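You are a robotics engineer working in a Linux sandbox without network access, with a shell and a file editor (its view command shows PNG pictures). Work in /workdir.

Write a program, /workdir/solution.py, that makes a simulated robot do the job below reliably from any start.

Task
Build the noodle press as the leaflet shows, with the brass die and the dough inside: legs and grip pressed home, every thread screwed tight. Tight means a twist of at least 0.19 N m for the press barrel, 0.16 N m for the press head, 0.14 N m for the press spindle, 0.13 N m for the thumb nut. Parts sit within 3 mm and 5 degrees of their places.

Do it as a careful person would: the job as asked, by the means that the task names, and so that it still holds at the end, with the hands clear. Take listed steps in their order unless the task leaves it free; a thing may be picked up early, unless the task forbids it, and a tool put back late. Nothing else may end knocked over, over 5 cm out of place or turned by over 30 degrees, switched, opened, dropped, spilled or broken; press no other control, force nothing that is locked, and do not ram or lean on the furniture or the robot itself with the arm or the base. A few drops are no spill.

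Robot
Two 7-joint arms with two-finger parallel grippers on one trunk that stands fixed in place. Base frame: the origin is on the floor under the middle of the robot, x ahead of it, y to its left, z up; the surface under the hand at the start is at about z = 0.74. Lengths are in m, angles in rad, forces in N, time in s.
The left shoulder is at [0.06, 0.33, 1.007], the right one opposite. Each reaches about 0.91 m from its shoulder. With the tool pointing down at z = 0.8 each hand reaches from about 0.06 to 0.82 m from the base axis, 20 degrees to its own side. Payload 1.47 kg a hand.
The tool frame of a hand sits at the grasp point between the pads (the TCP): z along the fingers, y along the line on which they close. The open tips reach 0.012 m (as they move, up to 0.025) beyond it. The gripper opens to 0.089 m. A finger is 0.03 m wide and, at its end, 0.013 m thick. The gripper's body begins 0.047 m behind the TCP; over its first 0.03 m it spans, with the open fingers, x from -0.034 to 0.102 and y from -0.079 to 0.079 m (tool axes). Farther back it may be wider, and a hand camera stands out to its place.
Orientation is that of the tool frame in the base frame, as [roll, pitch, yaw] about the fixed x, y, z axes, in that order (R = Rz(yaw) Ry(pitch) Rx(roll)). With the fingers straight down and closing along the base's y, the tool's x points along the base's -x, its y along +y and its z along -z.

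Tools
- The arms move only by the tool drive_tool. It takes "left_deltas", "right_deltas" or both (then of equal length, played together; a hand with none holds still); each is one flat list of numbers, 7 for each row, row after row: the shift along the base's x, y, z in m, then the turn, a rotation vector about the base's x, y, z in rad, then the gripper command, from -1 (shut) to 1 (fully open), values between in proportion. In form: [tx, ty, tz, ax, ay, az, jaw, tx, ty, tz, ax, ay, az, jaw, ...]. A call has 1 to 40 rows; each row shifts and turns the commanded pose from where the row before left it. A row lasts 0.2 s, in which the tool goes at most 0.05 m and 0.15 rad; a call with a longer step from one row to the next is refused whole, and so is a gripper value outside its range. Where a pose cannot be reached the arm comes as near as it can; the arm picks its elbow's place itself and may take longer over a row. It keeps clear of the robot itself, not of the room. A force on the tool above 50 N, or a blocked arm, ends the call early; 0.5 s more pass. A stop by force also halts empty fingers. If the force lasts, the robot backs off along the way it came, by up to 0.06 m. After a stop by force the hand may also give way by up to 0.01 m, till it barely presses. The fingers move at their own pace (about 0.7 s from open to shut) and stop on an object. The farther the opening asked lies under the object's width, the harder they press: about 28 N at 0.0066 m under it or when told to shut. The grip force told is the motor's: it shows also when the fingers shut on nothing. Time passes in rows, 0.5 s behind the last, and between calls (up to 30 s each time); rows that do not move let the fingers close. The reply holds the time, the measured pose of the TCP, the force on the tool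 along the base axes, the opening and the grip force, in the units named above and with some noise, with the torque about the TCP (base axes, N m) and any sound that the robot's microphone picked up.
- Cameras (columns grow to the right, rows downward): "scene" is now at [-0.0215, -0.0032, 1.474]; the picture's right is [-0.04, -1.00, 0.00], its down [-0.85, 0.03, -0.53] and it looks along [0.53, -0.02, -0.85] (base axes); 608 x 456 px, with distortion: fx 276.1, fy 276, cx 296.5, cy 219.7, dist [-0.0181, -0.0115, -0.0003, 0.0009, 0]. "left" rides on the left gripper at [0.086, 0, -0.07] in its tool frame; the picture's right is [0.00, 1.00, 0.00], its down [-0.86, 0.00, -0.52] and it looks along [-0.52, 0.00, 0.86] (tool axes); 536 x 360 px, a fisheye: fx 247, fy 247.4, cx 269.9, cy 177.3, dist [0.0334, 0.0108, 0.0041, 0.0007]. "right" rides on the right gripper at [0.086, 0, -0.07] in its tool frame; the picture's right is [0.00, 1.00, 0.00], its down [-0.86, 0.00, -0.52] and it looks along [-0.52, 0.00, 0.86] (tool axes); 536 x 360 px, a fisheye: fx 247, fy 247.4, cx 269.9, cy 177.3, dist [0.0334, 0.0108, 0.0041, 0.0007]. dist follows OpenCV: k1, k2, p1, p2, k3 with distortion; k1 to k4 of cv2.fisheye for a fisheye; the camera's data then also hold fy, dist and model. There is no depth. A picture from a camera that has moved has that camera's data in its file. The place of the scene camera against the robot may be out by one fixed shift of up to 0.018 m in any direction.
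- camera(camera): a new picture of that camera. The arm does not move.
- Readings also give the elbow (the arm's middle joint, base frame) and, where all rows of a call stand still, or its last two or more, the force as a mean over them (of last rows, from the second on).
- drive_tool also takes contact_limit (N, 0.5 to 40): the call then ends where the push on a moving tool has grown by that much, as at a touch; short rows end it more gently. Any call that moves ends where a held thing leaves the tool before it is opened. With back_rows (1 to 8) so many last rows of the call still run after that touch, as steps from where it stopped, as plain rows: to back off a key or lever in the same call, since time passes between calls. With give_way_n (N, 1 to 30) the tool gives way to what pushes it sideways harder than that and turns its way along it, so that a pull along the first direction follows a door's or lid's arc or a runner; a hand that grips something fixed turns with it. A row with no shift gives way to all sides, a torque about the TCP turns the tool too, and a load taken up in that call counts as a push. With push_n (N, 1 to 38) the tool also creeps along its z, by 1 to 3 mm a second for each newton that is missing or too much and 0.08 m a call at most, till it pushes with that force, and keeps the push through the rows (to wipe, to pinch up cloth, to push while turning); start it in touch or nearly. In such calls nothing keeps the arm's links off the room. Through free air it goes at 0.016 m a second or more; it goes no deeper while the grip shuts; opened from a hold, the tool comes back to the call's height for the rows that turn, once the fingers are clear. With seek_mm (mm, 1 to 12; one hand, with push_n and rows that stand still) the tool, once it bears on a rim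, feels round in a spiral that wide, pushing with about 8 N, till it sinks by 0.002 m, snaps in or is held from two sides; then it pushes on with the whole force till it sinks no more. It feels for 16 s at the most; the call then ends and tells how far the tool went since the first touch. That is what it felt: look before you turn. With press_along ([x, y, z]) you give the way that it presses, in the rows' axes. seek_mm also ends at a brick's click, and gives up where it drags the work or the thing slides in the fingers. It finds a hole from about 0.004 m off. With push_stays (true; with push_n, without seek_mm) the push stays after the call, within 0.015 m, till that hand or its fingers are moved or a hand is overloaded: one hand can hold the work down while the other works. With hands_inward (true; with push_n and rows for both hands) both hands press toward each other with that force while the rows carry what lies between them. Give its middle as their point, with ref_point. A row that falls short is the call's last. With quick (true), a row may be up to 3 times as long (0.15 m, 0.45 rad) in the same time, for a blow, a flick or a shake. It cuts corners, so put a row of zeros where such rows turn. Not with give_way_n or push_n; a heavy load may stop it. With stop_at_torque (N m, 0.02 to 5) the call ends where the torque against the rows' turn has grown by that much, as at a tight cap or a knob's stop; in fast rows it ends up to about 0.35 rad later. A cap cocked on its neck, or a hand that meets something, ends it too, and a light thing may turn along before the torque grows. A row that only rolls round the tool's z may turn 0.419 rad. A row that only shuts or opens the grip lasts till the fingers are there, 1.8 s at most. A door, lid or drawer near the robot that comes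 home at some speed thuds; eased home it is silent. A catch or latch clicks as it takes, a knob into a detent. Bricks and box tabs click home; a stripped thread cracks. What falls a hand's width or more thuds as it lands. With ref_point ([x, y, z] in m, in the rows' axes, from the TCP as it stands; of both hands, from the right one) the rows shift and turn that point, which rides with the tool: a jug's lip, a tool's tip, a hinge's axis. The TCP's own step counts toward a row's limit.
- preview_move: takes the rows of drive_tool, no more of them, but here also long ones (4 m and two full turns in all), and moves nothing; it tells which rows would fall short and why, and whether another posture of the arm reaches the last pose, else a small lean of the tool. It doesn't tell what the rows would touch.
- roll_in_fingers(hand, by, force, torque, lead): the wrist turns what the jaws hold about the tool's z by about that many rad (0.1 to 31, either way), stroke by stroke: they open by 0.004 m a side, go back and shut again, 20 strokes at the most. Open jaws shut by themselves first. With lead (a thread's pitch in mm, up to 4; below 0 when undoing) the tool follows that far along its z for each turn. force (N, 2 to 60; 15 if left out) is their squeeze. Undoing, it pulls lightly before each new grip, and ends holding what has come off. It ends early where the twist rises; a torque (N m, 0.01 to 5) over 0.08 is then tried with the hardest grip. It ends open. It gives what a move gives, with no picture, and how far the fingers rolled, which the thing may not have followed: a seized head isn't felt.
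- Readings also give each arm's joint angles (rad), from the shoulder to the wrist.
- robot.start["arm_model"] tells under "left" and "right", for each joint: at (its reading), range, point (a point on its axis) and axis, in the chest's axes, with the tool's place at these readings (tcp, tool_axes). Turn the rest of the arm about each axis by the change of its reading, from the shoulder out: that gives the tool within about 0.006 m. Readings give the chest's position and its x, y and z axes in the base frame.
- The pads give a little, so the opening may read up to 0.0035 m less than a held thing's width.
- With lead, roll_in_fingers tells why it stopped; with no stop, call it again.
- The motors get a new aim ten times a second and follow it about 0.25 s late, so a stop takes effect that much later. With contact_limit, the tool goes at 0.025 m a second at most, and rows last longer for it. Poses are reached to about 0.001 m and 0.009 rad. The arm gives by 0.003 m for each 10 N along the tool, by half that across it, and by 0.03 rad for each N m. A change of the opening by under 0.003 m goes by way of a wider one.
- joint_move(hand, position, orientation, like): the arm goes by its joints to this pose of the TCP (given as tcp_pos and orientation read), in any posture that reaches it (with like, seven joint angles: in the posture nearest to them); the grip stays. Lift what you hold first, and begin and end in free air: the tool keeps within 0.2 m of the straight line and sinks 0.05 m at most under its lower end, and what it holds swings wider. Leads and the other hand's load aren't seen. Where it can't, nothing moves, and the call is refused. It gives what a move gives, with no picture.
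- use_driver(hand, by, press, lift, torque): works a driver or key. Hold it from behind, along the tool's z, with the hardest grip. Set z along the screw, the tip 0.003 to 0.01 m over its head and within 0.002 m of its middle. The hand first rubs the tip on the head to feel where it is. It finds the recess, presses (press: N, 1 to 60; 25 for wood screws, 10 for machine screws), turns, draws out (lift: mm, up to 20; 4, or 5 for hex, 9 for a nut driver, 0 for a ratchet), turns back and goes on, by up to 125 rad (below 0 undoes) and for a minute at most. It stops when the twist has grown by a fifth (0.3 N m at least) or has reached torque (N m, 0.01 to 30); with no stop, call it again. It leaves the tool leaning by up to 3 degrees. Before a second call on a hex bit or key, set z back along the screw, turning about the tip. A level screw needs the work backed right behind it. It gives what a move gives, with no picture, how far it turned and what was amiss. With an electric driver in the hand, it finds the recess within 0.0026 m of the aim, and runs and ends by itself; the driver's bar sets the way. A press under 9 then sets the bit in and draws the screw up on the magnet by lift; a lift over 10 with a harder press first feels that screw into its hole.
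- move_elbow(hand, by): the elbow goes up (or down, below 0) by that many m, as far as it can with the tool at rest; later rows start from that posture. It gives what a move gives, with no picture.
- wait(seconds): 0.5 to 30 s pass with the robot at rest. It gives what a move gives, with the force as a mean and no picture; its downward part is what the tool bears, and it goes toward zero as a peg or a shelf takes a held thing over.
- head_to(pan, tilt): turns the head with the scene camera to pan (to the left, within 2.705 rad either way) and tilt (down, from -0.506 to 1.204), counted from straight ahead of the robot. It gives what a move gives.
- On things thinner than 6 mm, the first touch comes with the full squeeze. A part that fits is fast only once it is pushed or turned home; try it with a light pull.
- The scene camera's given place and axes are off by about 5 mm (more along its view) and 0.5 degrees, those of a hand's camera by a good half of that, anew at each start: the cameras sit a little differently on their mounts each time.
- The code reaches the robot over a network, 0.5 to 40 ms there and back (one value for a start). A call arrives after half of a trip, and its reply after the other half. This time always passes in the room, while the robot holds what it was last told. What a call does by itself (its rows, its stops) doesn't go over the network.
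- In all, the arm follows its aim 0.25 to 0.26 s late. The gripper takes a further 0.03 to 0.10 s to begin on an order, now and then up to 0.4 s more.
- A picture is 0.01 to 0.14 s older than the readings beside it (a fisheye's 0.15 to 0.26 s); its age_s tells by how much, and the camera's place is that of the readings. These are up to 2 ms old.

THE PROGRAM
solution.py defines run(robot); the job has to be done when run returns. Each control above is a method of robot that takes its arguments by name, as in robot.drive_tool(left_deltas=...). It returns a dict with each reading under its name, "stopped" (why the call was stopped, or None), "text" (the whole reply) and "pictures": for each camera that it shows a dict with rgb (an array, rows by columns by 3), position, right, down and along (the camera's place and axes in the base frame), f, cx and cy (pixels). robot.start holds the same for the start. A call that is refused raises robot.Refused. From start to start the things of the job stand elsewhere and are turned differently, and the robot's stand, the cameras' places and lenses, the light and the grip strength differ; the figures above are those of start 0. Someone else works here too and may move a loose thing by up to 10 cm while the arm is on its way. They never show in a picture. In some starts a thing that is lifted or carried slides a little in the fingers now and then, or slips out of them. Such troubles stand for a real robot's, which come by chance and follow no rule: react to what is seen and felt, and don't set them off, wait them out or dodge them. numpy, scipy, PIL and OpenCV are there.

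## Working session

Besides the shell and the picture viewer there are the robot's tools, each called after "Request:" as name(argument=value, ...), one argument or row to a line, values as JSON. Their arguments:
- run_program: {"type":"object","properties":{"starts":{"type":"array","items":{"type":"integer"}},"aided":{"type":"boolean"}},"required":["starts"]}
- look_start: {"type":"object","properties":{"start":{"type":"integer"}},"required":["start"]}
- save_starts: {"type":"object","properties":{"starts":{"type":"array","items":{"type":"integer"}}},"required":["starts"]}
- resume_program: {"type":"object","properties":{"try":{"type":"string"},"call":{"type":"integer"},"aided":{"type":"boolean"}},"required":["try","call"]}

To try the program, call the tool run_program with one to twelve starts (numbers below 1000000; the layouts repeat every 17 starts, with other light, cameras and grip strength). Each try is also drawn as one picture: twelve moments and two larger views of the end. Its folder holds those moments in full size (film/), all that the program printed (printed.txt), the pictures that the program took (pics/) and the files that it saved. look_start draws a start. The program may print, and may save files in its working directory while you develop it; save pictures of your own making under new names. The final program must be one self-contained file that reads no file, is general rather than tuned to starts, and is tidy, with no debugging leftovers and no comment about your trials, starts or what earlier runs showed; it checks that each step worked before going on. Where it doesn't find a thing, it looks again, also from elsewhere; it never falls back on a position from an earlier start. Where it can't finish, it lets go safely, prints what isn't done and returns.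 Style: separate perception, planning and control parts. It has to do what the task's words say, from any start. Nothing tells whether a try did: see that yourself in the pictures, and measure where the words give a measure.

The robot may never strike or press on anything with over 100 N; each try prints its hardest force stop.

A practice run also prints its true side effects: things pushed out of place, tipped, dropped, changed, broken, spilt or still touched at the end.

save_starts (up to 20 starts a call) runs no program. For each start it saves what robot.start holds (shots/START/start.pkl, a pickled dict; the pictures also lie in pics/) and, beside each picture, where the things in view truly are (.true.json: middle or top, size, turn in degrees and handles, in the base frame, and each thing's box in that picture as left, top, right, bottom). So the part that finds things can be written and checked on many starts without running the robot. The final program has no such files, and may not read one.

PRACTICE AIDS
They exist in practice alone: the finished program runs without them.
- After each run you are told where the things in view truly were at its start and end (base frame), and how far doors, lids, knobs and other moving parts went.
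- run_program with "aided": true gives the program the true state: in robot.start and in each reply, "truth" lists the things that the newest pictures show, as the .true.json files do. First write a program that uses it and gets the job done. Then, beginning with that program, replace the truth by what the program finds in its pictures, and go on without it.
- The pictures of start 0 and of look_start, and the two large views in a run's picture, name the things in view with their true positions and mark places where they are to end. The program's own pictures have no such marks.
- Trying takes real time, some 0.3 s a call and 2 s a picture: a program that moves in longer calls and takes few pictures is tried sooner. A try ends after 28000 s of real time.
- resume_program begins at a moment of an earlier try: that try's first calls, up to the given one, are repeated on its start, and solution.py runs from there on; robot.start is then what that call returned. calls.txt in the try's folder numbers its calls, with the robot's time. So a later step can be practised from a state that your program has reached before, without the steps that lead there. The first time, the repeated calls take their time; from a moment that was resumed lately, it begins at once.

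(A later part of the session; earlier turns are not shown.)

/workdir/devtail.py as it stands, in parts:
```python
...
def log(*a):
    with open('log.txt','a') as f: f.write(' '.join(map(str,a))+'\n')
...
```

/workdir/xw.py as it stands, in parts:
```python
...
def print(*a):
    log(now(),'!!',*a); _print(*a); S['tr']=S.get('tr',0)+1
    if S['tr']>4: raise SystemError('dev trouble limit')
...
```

Request:
run_program(
  starts=[19,20,21,18,23,26,30,31],
  aided=true,
)

```text
start 19: the program ran to its end; ended at 1043 s after 321 calls; force stops 0; side effects: none; picture: runs/025_start19/film.png
truly, at the start (base frame, m): press base middle [0.426, 0.1, 0.763], turned 180.0 degrees; noodle dish middle [0.332, 0.482, 0.763], turned 35.0 degrees; three-armed collar middle [0.441, 0.311, 0.758], turned -75.0 degrees; brass die middle [0.381, -0.136, 0.759], turned 144.0 degrees; rice dough middle [0.596, -0.303, 0.77], turned -139.0 degrees; piston middle [0.56, -0.22, 0.764], turned -21.0 degrees; crank middle [0.288, 0.204, 0.764], turned 101.0 degrees; press leg middle [0.572, 0.501, 0.81], turned -89.0 degrees; press leg middle [0.573, 0.431, 0.81], turned -89.0 degrees; press leg middle [0.574, 0.361, 0.81], turned -89.0 degrees; press barrel middle [0.425, -0.293, 0.787], turned 162.0 degrees; press head middle [0.554, -0.131, 0.767], turned -54.0 degrees; press spindle middle [0.567, 0.141, 0.796], turned -120.0 degrees; thumb nut middle [0.265, -0.077, 0.752], turned 95.0 degrees; wooden grip middle [0.626, -0.187, 0.766], turned 139.0 degrees; wooden block middle [0.574, 0.396, 0.765], turned -89.0 degrees
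truly, at the end (base frame, m): press base middle [0.426, 0.1, 0.763], turned 180.0 degrees; noodle dish middle [0.426, 0.1, 0.773], turned -71.0 degrees; three-armed collar middle [0.442, 0.109, 0.845], turned -61.0 degrees; crank middle [0.402, 0.084, 1.003], turned -146.0 degrees; press leg middle [0.488, 0.136, 0.807], turned -165.0 degrees; press leg middle [0.425, 0.028, 0.807], turned -150.0 degrees; press leg middle [0.364, 0.137, 0.807], turned -165.0 degrees; press barrel middle [0.426, 0.1, 0.882], turned -153.0 degrees; press head middle [0.426, 0.1, 0.927], turned -19.0 degrees; press spindle middle [0.426, 0.1, 0.963], turned -144.0 degrees; thumb nut middle [0.426, 0.1, 1.007], turned 11.0 degrees; wooden grip middle [0.375, 0.065, 1.016], turned 127.0 degrees; wooden block middle [0.574, 0.396, 0.765], turned -89.0 degrees
The noodle press is built.

start 20: the program ran to its end; ended at 1068 s after 336 calls; force stops 0; side effects: none; picture: runs/025_start20/film.png
truly, at the start (base frame, m): press base middle [0.38, 0.02, 0.763], turned -90.0 degrees; noodle dish middle [0.353, 0.394, 0.763], turned 77.0 degrees; three-armed collar middle [0.396, 0.219, 0.758], turned -162.0 degrees; brass die middle [0.421, -0.27, 0.759], turned 38.0 degrees; rice dough middle [0.412, -0.34, 0.77], turned -105.0 degrees; piston middle [0.319, -0.408, 0.764], turned 147.0 degrees; crank middle [0.271, -0.315, 0.764], turned -26.0 degrees; press leg middle [0.53, 0.4, 0.81], turned -90.0 degrees; press leg middle [0.53, 0.33, 0.81], turned -90.0 degrees; press leg middle [0.53, 0.26, 0.81], turned -90.0 degrees; press barrel middle [0.538, 0.037, 0.787], turned 166.0 degrees; press head middle [0.516, -0.271, 0.767], turned -23.0 degrees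; press spindle middle [0.616, 0.325, 0.786], turned -81.0 degrees; thumb nut middle [0.297, -0.236, 0.758], turned 39.0 degrees; wooden grip middle [0.449, -0.43, 0.75], turned 167.0 degrees; wooden block middle [0.53, 0.295, 0.765], turned -90.0 degrees
truly, at the end (base frame, m): press base middle [0.38, 0.02, 0.763], turned -90.0 degrees; noodle dish middle [0.38, 0.021, 0.773], turned -28.0 degrees; three-armed collar middle [0.371, 0.005, 0.845], turned 149.0 degrees; crank middle [0.356, 0.037, 1.003], turned 145.0 degrees; press leg middle [0.344, -0.042, 0.807], turned -151.0 degrees; press leg middle [0.344, 0.083, 0.807], turned -90.0 degrees; press leg middle [0.452, 0.02, 0.807], turned -90.0 degrees; press barrel middle [0.38, 0.02, 0.882], turned 150.0 degrees; press head middle [0.38, 0.02, 0.927], turned 19.0 degrees; press spindle middle [0.38, 0.02, 0.963], turned -123.0 degrees; thumb nut middle [0.38, 0.02, 1.007], turned 43.0 degrees; wooden grip middle [0.329, 0.055, 1.016], turned -19.0 degrees; orange t-shirt middle [0.338, 0.612, 0.778]; wooden block middle [0.53, 0.295, 0.765], turned -90.0 degrees; steel die middle [0.375, -0.135, 0.759], turned -90.0 degrees; blue plastic basin middle [0.445, 0.607, 0.765], turned -90.0 degrees
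The noodle press is built.

start 21: the program ran to its end; ended at 1240 s after 443 calls; force stops 0; side effects: none; picture: runs/025_start21/film.png
truly, at the start (base frame, m): press base middle [0.48, 0.02, 0.763], turned -90.0 degrees; noodle dish middle [0.389, 0.368, 0.763], turned -78.0 degrees; three-armed collar middle [0.448, 0.21, 0.758], turned -90.0 degrees; brass die middle [0.651, -0.248, 0.759], turned -127.0 degrees; rice dough middle [0.365, -0.406, 0.77], turned -106.0 degrees; piston middle [0.324, -0.343, 0.761], turned 173.0 degrees; crank middle [0.348, -0.021, 0.764], turned 103.0 degrees; press leg middle [0.63, 0.4, 0.81], turned -90.0 degrees; press leg middle [0.63, 0.33, 0.81], turned -90.0 degrees; press leg middle [0.63, 0.26, 0.81], turned -90.0 degrees; press barrel middle [0.318, -0.215, 0.784], turned -4.0 degrees; press head middle [0.546, -0.35, 0.767], turned -180.0 degrees; press spindle middle [0.313, 0.276, 0.786], turned -168.0 degrees; thumb nut middle [0.604, -0.438, 0.748], turned -168.0 degrees; wooden grip middle [0.456, -0.396, 0.766], turned -77.0 degrees; steel die middle [0.475, -0.135, 0.759], turned -90.0 degrees
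truly, at the end (base frame, m): press base middle [0.48, 0.02, 0.763], turned -90.0 degrees; noodle dish middle [0.481, 0.02, 0.773], turned -166.0 degrees; three-armed collar middle [0.498, 0.02, 0.845], turned -91.0 degrees; crank middle [0.452, 0.027, 1.003], turned 166.0 degrees; press leg middle [0.444, -0.042, 0.807], turned -130.0 degrees; press leg middle [0.444, 0.082, 0.807], turned -76.0 degrees; press leg middle [0.552, 0.02, 0.807], turned -75.0 degrees; press barrel middle [0.48, 0.02, 0.882], turned -5.0 degrees; press head middle [0.48, 0.02, 0.927], turned -141.0 degrees; press spindle middle [0.48, 0.02, 0.963], turned 168.0 degrees; thumb nut middle [0.48, 0.02, 1.007], turned -89.0 degrees; wooden grip middle [0.42, 0.034, 1.016], turned -16.0 degrees; orange t-shirt middle [0.439, 0.612, 0.778]
Fitting the thumb nut: the thumb nut slipped out of the fingers.
The noodle press is built.

start 18: the program ran to its end; ended at 1086 s after 341 calls; force stops 0; side effects: none; picture: runs/025_start18/film.png
truly, at the start (base frame, m): press base middle [0.43, 0.02, 0.763], turned -90.0 degrees; noodle dish middle [0.448, 0.389, 0.763], turned -117.0 degrees; three-armed collar middle [0.401, 0.22, 0.758], turned -84.0 degrees; brass die middle [0.472, -0.266, 0.759], turned -50.0 degrees; rice dough middle [0.506, -0.373, 0.77], turned 36.0 degrees; piston middle [0.609, -0.429, 0.759], turned -44.0 degrees; crank middle [0.46, -0.435, 0.754], turned 8.0 degrees; press leg middle [0.58, 0.4, 0.81], turned -90.0 degrees; press leg middle [0.58, 0.33, 0.81], turned -90.0 degrees; press leg middle [0.58, 0.26, 0.81], turned -90.0 degrees; press barrel middle [0.598, 0.018, 0.787], turned -126.0 degrees; press head middle [0.548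, -0.173, 0.767], turned 119.0 degrees; press spindle middle [0.663, 0.293, 0.786], turned -150.0 degrees; thumb nut middle [0.272, -0.047, 0.748], turned -24.0 degrees; wooden grip middle [0.383, -0.42, 0.757], turned 14.0 degrees; green board middle [0.46, 0.02, 0.745], turned -90.0 degrees
truly, at the end (base frame, m): press base middle [0.43, 0.02, 0.763], turned -90.0 degrees; noodle dish middle [0.43, 0.019, 0.773], turned -176.0 degrees; three-armed collar middle [0.448, 0.02, 0.845], turned -90.0 degrees; crank middle [0.401, 0.025, 1.003], turned 169.0 degrees; press leg middle [0.394, -0.042, 0.807], turned -150.0 degrees; press leg middle [0.394, 0.082, 0.807], turned -164.0 degrees; press leg middle [0.502, 0.02, 0.807], turned -75.0 degrees; press barrel middle [0.43, 0.02, 0.882], turned -142.0 degrees; press head middle [0.43, 0.02, 0.927], turned 149.0 degrees; press spindle middle [0.43, 0.02, 0.963], turned 170.0 degrees; thumb nut middle [0.43, 0.02, 1.007], turned 4.0 degrees; wooden grip middle [0.369, 0.031, 1.016], turned 57.0 degrees; orange t-shirt middle [0.388, 0.612, 0.778]; wooden block middle [0.58, 0.295, 0.765], turned -90.0 degrees; steel die middle [0.425, -0.135, 0.759], turned -90.0 degrees
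Fitting the crank: the crank slipped out of the fingers.
The noodle press is built.

start 23: the program ran to its end; ended at 1287 s after 439 calls; force stops 0; side effects: none; picture: runs/025_start23/film.png
truly, at the start (base frame, m): press base middle [0.507, 0.105, 0.763], turned -173.0 degrees; noodle dish middle [0.381, 0.48, 0.763], turned -130.0 degrees; three-armed collar middle [0.448, 0.31, 0.758], turned -90.0 degrees; brass die middle [0.527, -0.32, 0.756], turned 118.0 degrees; rice dough middle [0.548, -0.109, 0.77], turned -109.0 degrees; piston middle [0.395, -0.194, 0.764], turned -156.0 degrees; crank middle [0.332, 0.076, 0.764], turned 42.0 degrees; press leg middle [0.63, 0.5, 0.81], turned -90.0 degrees; press leg middle [0.63, 0.43, 0.81], turned -90.0 degrees; press leg middle [0.63, 0.36, 0.81], turned -90.0 degrees; press barrel middle [0.62, -0.05, 0.787], turned -90.0 degrees; press head middle [0.615, -0.257, 0.767], turned -26.0 degrees; press spindle middle [0.35, 0.208, 0.796], turned 134.0 degrees; thumb nut middle [0.325, -0.207, 0.751], turned -147.0 degrees; wooden grip middle [0.356, -0.288, 0.766], turned 41.0 degrees; steel die middle [0.475, -0.035, 0.759], turned -90.0 degrees
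truly, at the end (base frame, m): press base middle [0.507, 0.105, 0.763], turned -173.0 degrees; noodle dish middle [0.508, 0.104, 0.773], turned 160.0 degrees; three-armed collar middle [0.509, 0.087, 0.845], turned -173.0 degrees; crank middle [0.48, 0.095, 1.003], turned -159.0 degrees; press leg middle [0.441, 0.133, 0.807], turned -157.0 degrees; press leg middle [0.516, 0.034, 0.807], turned -172.0 degrees; press leg middle [0.564, 0.149, 0.807], turned -112.0 degrees; press barrel middle [0.507, 0.105, 0.882], turned -83.0 degrees; press head middle [0.507, 0.105, 0.927], turned 12.0 degrees; press spindle middle [0.507, 0.105, 0.963], turned 112.0 degrees; thumb nut middle [0.507, 0.105, 1.007], turned 34.0 degrees; wooden grip middle [0.449, 0.083, 1.016], turned 63.0 degrees
Fitting the thumb nut: the turning was stopped: the grip shut on nothing.
The noodle press is built.

start 26: the program ran to its end; ended at 1096 s after 331 calls; force stops 0; side effects: none; picture: runs/025_start26/film.png
truly, at the start (base frame, m): press base middle [0.53, 0.12, 0.763], turned -90.0 degrees; noodle dish middle [0.48, 0.47, 0.763], turned -90.0 degrees; three-armed collar middle [0.551, 0.308, 0.758], turned 12.0 degrees; brass die middle [0.674, -0.092, 0.759], turned -120.0 degrees; rice dough middle [0.734, -0.332, 0.76], turned 96.0 degrees; piston middle [0.429, -0.198, 0.764], turned 71.0 degrees; crank middle [0.37, -0.106, 0.76], turned -111.0 degrees; press leg middle [0.68, 0.5, 0.81], turned -90.0 degrees; press leg middle [0.68, 0.43, 0.81], turned -90.0 degrees; press leg middle [0.68, 0.36, 0.81], turned -90.0 degrees; press barrel middle [0.701, 0.148, 0.787], turned 50.0 degrees; press head middle [0.515, -0.308, 0.767], turned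 -69.0 degrees; press spindle middle [0.63, 0.519, 0.796], turned -164.0 degrees; thumb nut middle [0.586, -0.252, 0.758], turned -53.0 degrees; wooden grip middle [0.411, -0.015, 0.766], turned 128.0 degrees; steel die middle [0.525, -0.035, 0.759], turned -90.0 degrees
truly, at the end (base frame, m): press base middle [0.53, 0.12, 0.763], turned -90.0 degrees; noodle dish middle [0.531, 0.121, 0.773], turned -150.0 degrees; three-armed collar middle [0.521, 0.136, 0.845], turned 29.0 degrees; crank middle [0.516, 0.095, 1.003], turned -120.0 degrees; press leg middle [0.602, 0.12, 0.807], turned -120.0 degrees; press leg middle [0.494, 0.183, 0.807], turned -150.0 degrees; press leg middle [0.494, 0.058, 0.807], turned -120.0 degrees; press barrel middle [0.53, 0.12, 0.882], turned -113.0 degrees; press head middle [0.53, 0.12, 0.927], turned -32.0 degrees; press spindle middle [0.53, 0.12, 0.963], turned 152.0 degrees; thumb nut middle [0.53, 0.12, 1.007], turned 163.0 degrees; wooden grip middle [0.5, 0.067, 1.016], turned 144.0 degrees
The noodle press is built.

start 30: the program ran to its end; ended at 1212 s after 401 calls; force stops 0; side effects: none; picture: runs/025_start30/film.png
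truly, at the start (base frame, m): press base middle [0.48, -0.03, 0.763], turned -90.0 degrees; noodle dish middle [0.498, 0.336, 0.763], turned 178.0 degrees; three-armed collar middle [0.41, 0.178, 0.758], turned 28.0 degrees; brass die middle [0.41, -0.264, 0.759], turned 92.0 degrees; rice dough middle [0.648, -0.288, 0.77], turned 165.0 degrees; piston middle [0.657, -0.444, 0.764], turned 37.0 degrees; crank middle [0.646, -0.187, 0.764], turned 110.0 degrees; press leg middle [0.63, 0.35, 0.81], turned -90.0 degrees; press leg middle [0.63, 0.28, 0.81], turned -90.0 degrees; press leg middle [0.63, 0.21, 0.81], turned -90.0 degrees; press barrel middle [0.519, -0.481, 0.784], turned -111.0 degrees; press head middle [0.556, -0.202, 0.767], turned -94.0 degrees; press spindle middle [0.699, 0.259, 0.786], turned 176.0 degrees; thumb nut middle [0.467, -0.355, 0.758], turned -169.0 degrees; wooden grip middle [0.319, -0.251, 0.751], turned -92.0 degrees; steel die middle [0.475, -0.185, 0.759], turned -90.0 degrees
truly, at the end (base frame, m): press base middle [0.48, -0.03, 0.763], turned -90.0 degrees; noodle dish middle [0.48, -0.03, 0.773], turned 162.0 degrees; three-armed collar middle [0.471, -0.015, 0.845], turned 30.0 degrees; crank middle [0.457, -0.013, 1.003], turned 143.0 degrees; press leg middle [0.444, 0.033, 0.807], turned 180.0 degrees; press leg middle [0.444, -0.092, 0.807], turned -135.0 degrees; press leg middle [0.552, -0.03, 0.807], turned -75.0 degrees; press barrel middle [0.48, -0.03, 0.882], turned 160.0 degrees; press head middle [0.48, -0.03, 0.927], turned -70.0 degrees; press spindle middle [0.48, -0.03, 0.963], turned 144.0 degrees; thumb nut middle [0.48, -0.03, 1.007], turned -156.0 degrees; wooden grip middle [0.431, 0.007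, 1.016], turned 96.0 degrees; orange t-shirt middle [0.438, 0.562, 0.778]; steel die middle [0.475, -0.185, 0.759], turned -90.0 degrees
Fitting the head: the head slipped out of the fingers.
Fitting the head: the right arm met something: stopped in row 1 (right hand): the held thing left the tool; the commanded pose is now the measured one.
The noodle press is built.

start 31: the program ran to its end; ended at 1058 s after 314 calls; force stops 0; side effects: none; picture: runs/025_start31/film.png
truly, at the start (base frame, m): press base middle [0.361, 0.113, 0.763], turned -92.0 degrees; noodle dish middle [0.422, 0.484, 0.763], turned 30.0 degrees; three-armed collar middle [0.398, 0.31, 0.758], turned -90.0 degrees; brass die middle [0.608, 0.099, 0.759], turned 133.0 degrees; rice dough middle [0.357, -0.058, 0.77], turned -23.0 degrees; piston middle [0.461, -0.222, 0.764], turned -63.0 degrees; crank middle [0.292, -0.24, 0.764], turned 139.0 degrees; press leg middle [0.58, 0.5, 0.81], turned -90.0 degrees; press leg middle [0.58, 0.43, 0.81], turned -90.0 degrees; press leg middle [0.58, 0.36, 0.81], turned -90.0 degrees; press barrel middle [0.39, -0.325, 0.785], turned 169.0 degrees; press head middle [0.481, -0.323, 0.765], turned -84.0 degrees; press spindle middle [0.664, 0.229, 0.786], turned -17.0 degrees; thumb nut middle [0.596, 0.015, 0.758], turned 133.0 degrees; wooden grip middle [0.491, -0.073, 0.766], turned -168.0 degrees; steel die middle [0.425, -0.035, 0.759], turned -90.0 degrees
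truly, at the end (base frame, m): press base middle [0.361, 0.113, 0.763], turned -93.0 degrees; noodle dish middle [0.362, 0.113, 0.773], turned 54.0 degrees; three-armed collar middle [0.379, 0.112, 0.845], turned -93.0 degrees; crank middle [0.335, 0.099, 1.003], turned -153.0 degrees; press leg middle [0.328, 0.177, 0.807], turned -168.0 degrees; press leg middle [0.433, 0.11, 0.807], turned -138.0 degrees; press leg middle [0.322, 0.052, 0.807], turned 177.0 degrees; press barrel middle [0.361, 0.113, 0.882], turned 106.0 degrees; press head middle [0.361, 0.113, 0.927], turned 8.0 degrees; press spindle middle [0.361, 0.113, 0.963], turned -61.0 degrees; thumb nut middle [0.361, 0.113, 1.007], turned 109.0 degrees; wooden grip middle [0.306, 0.084, 1.016], turned -155.0 degrees; wooden block middle [0.58, 0.395, 0.765], turned -90.0 degrees
The noodle press is built.
```

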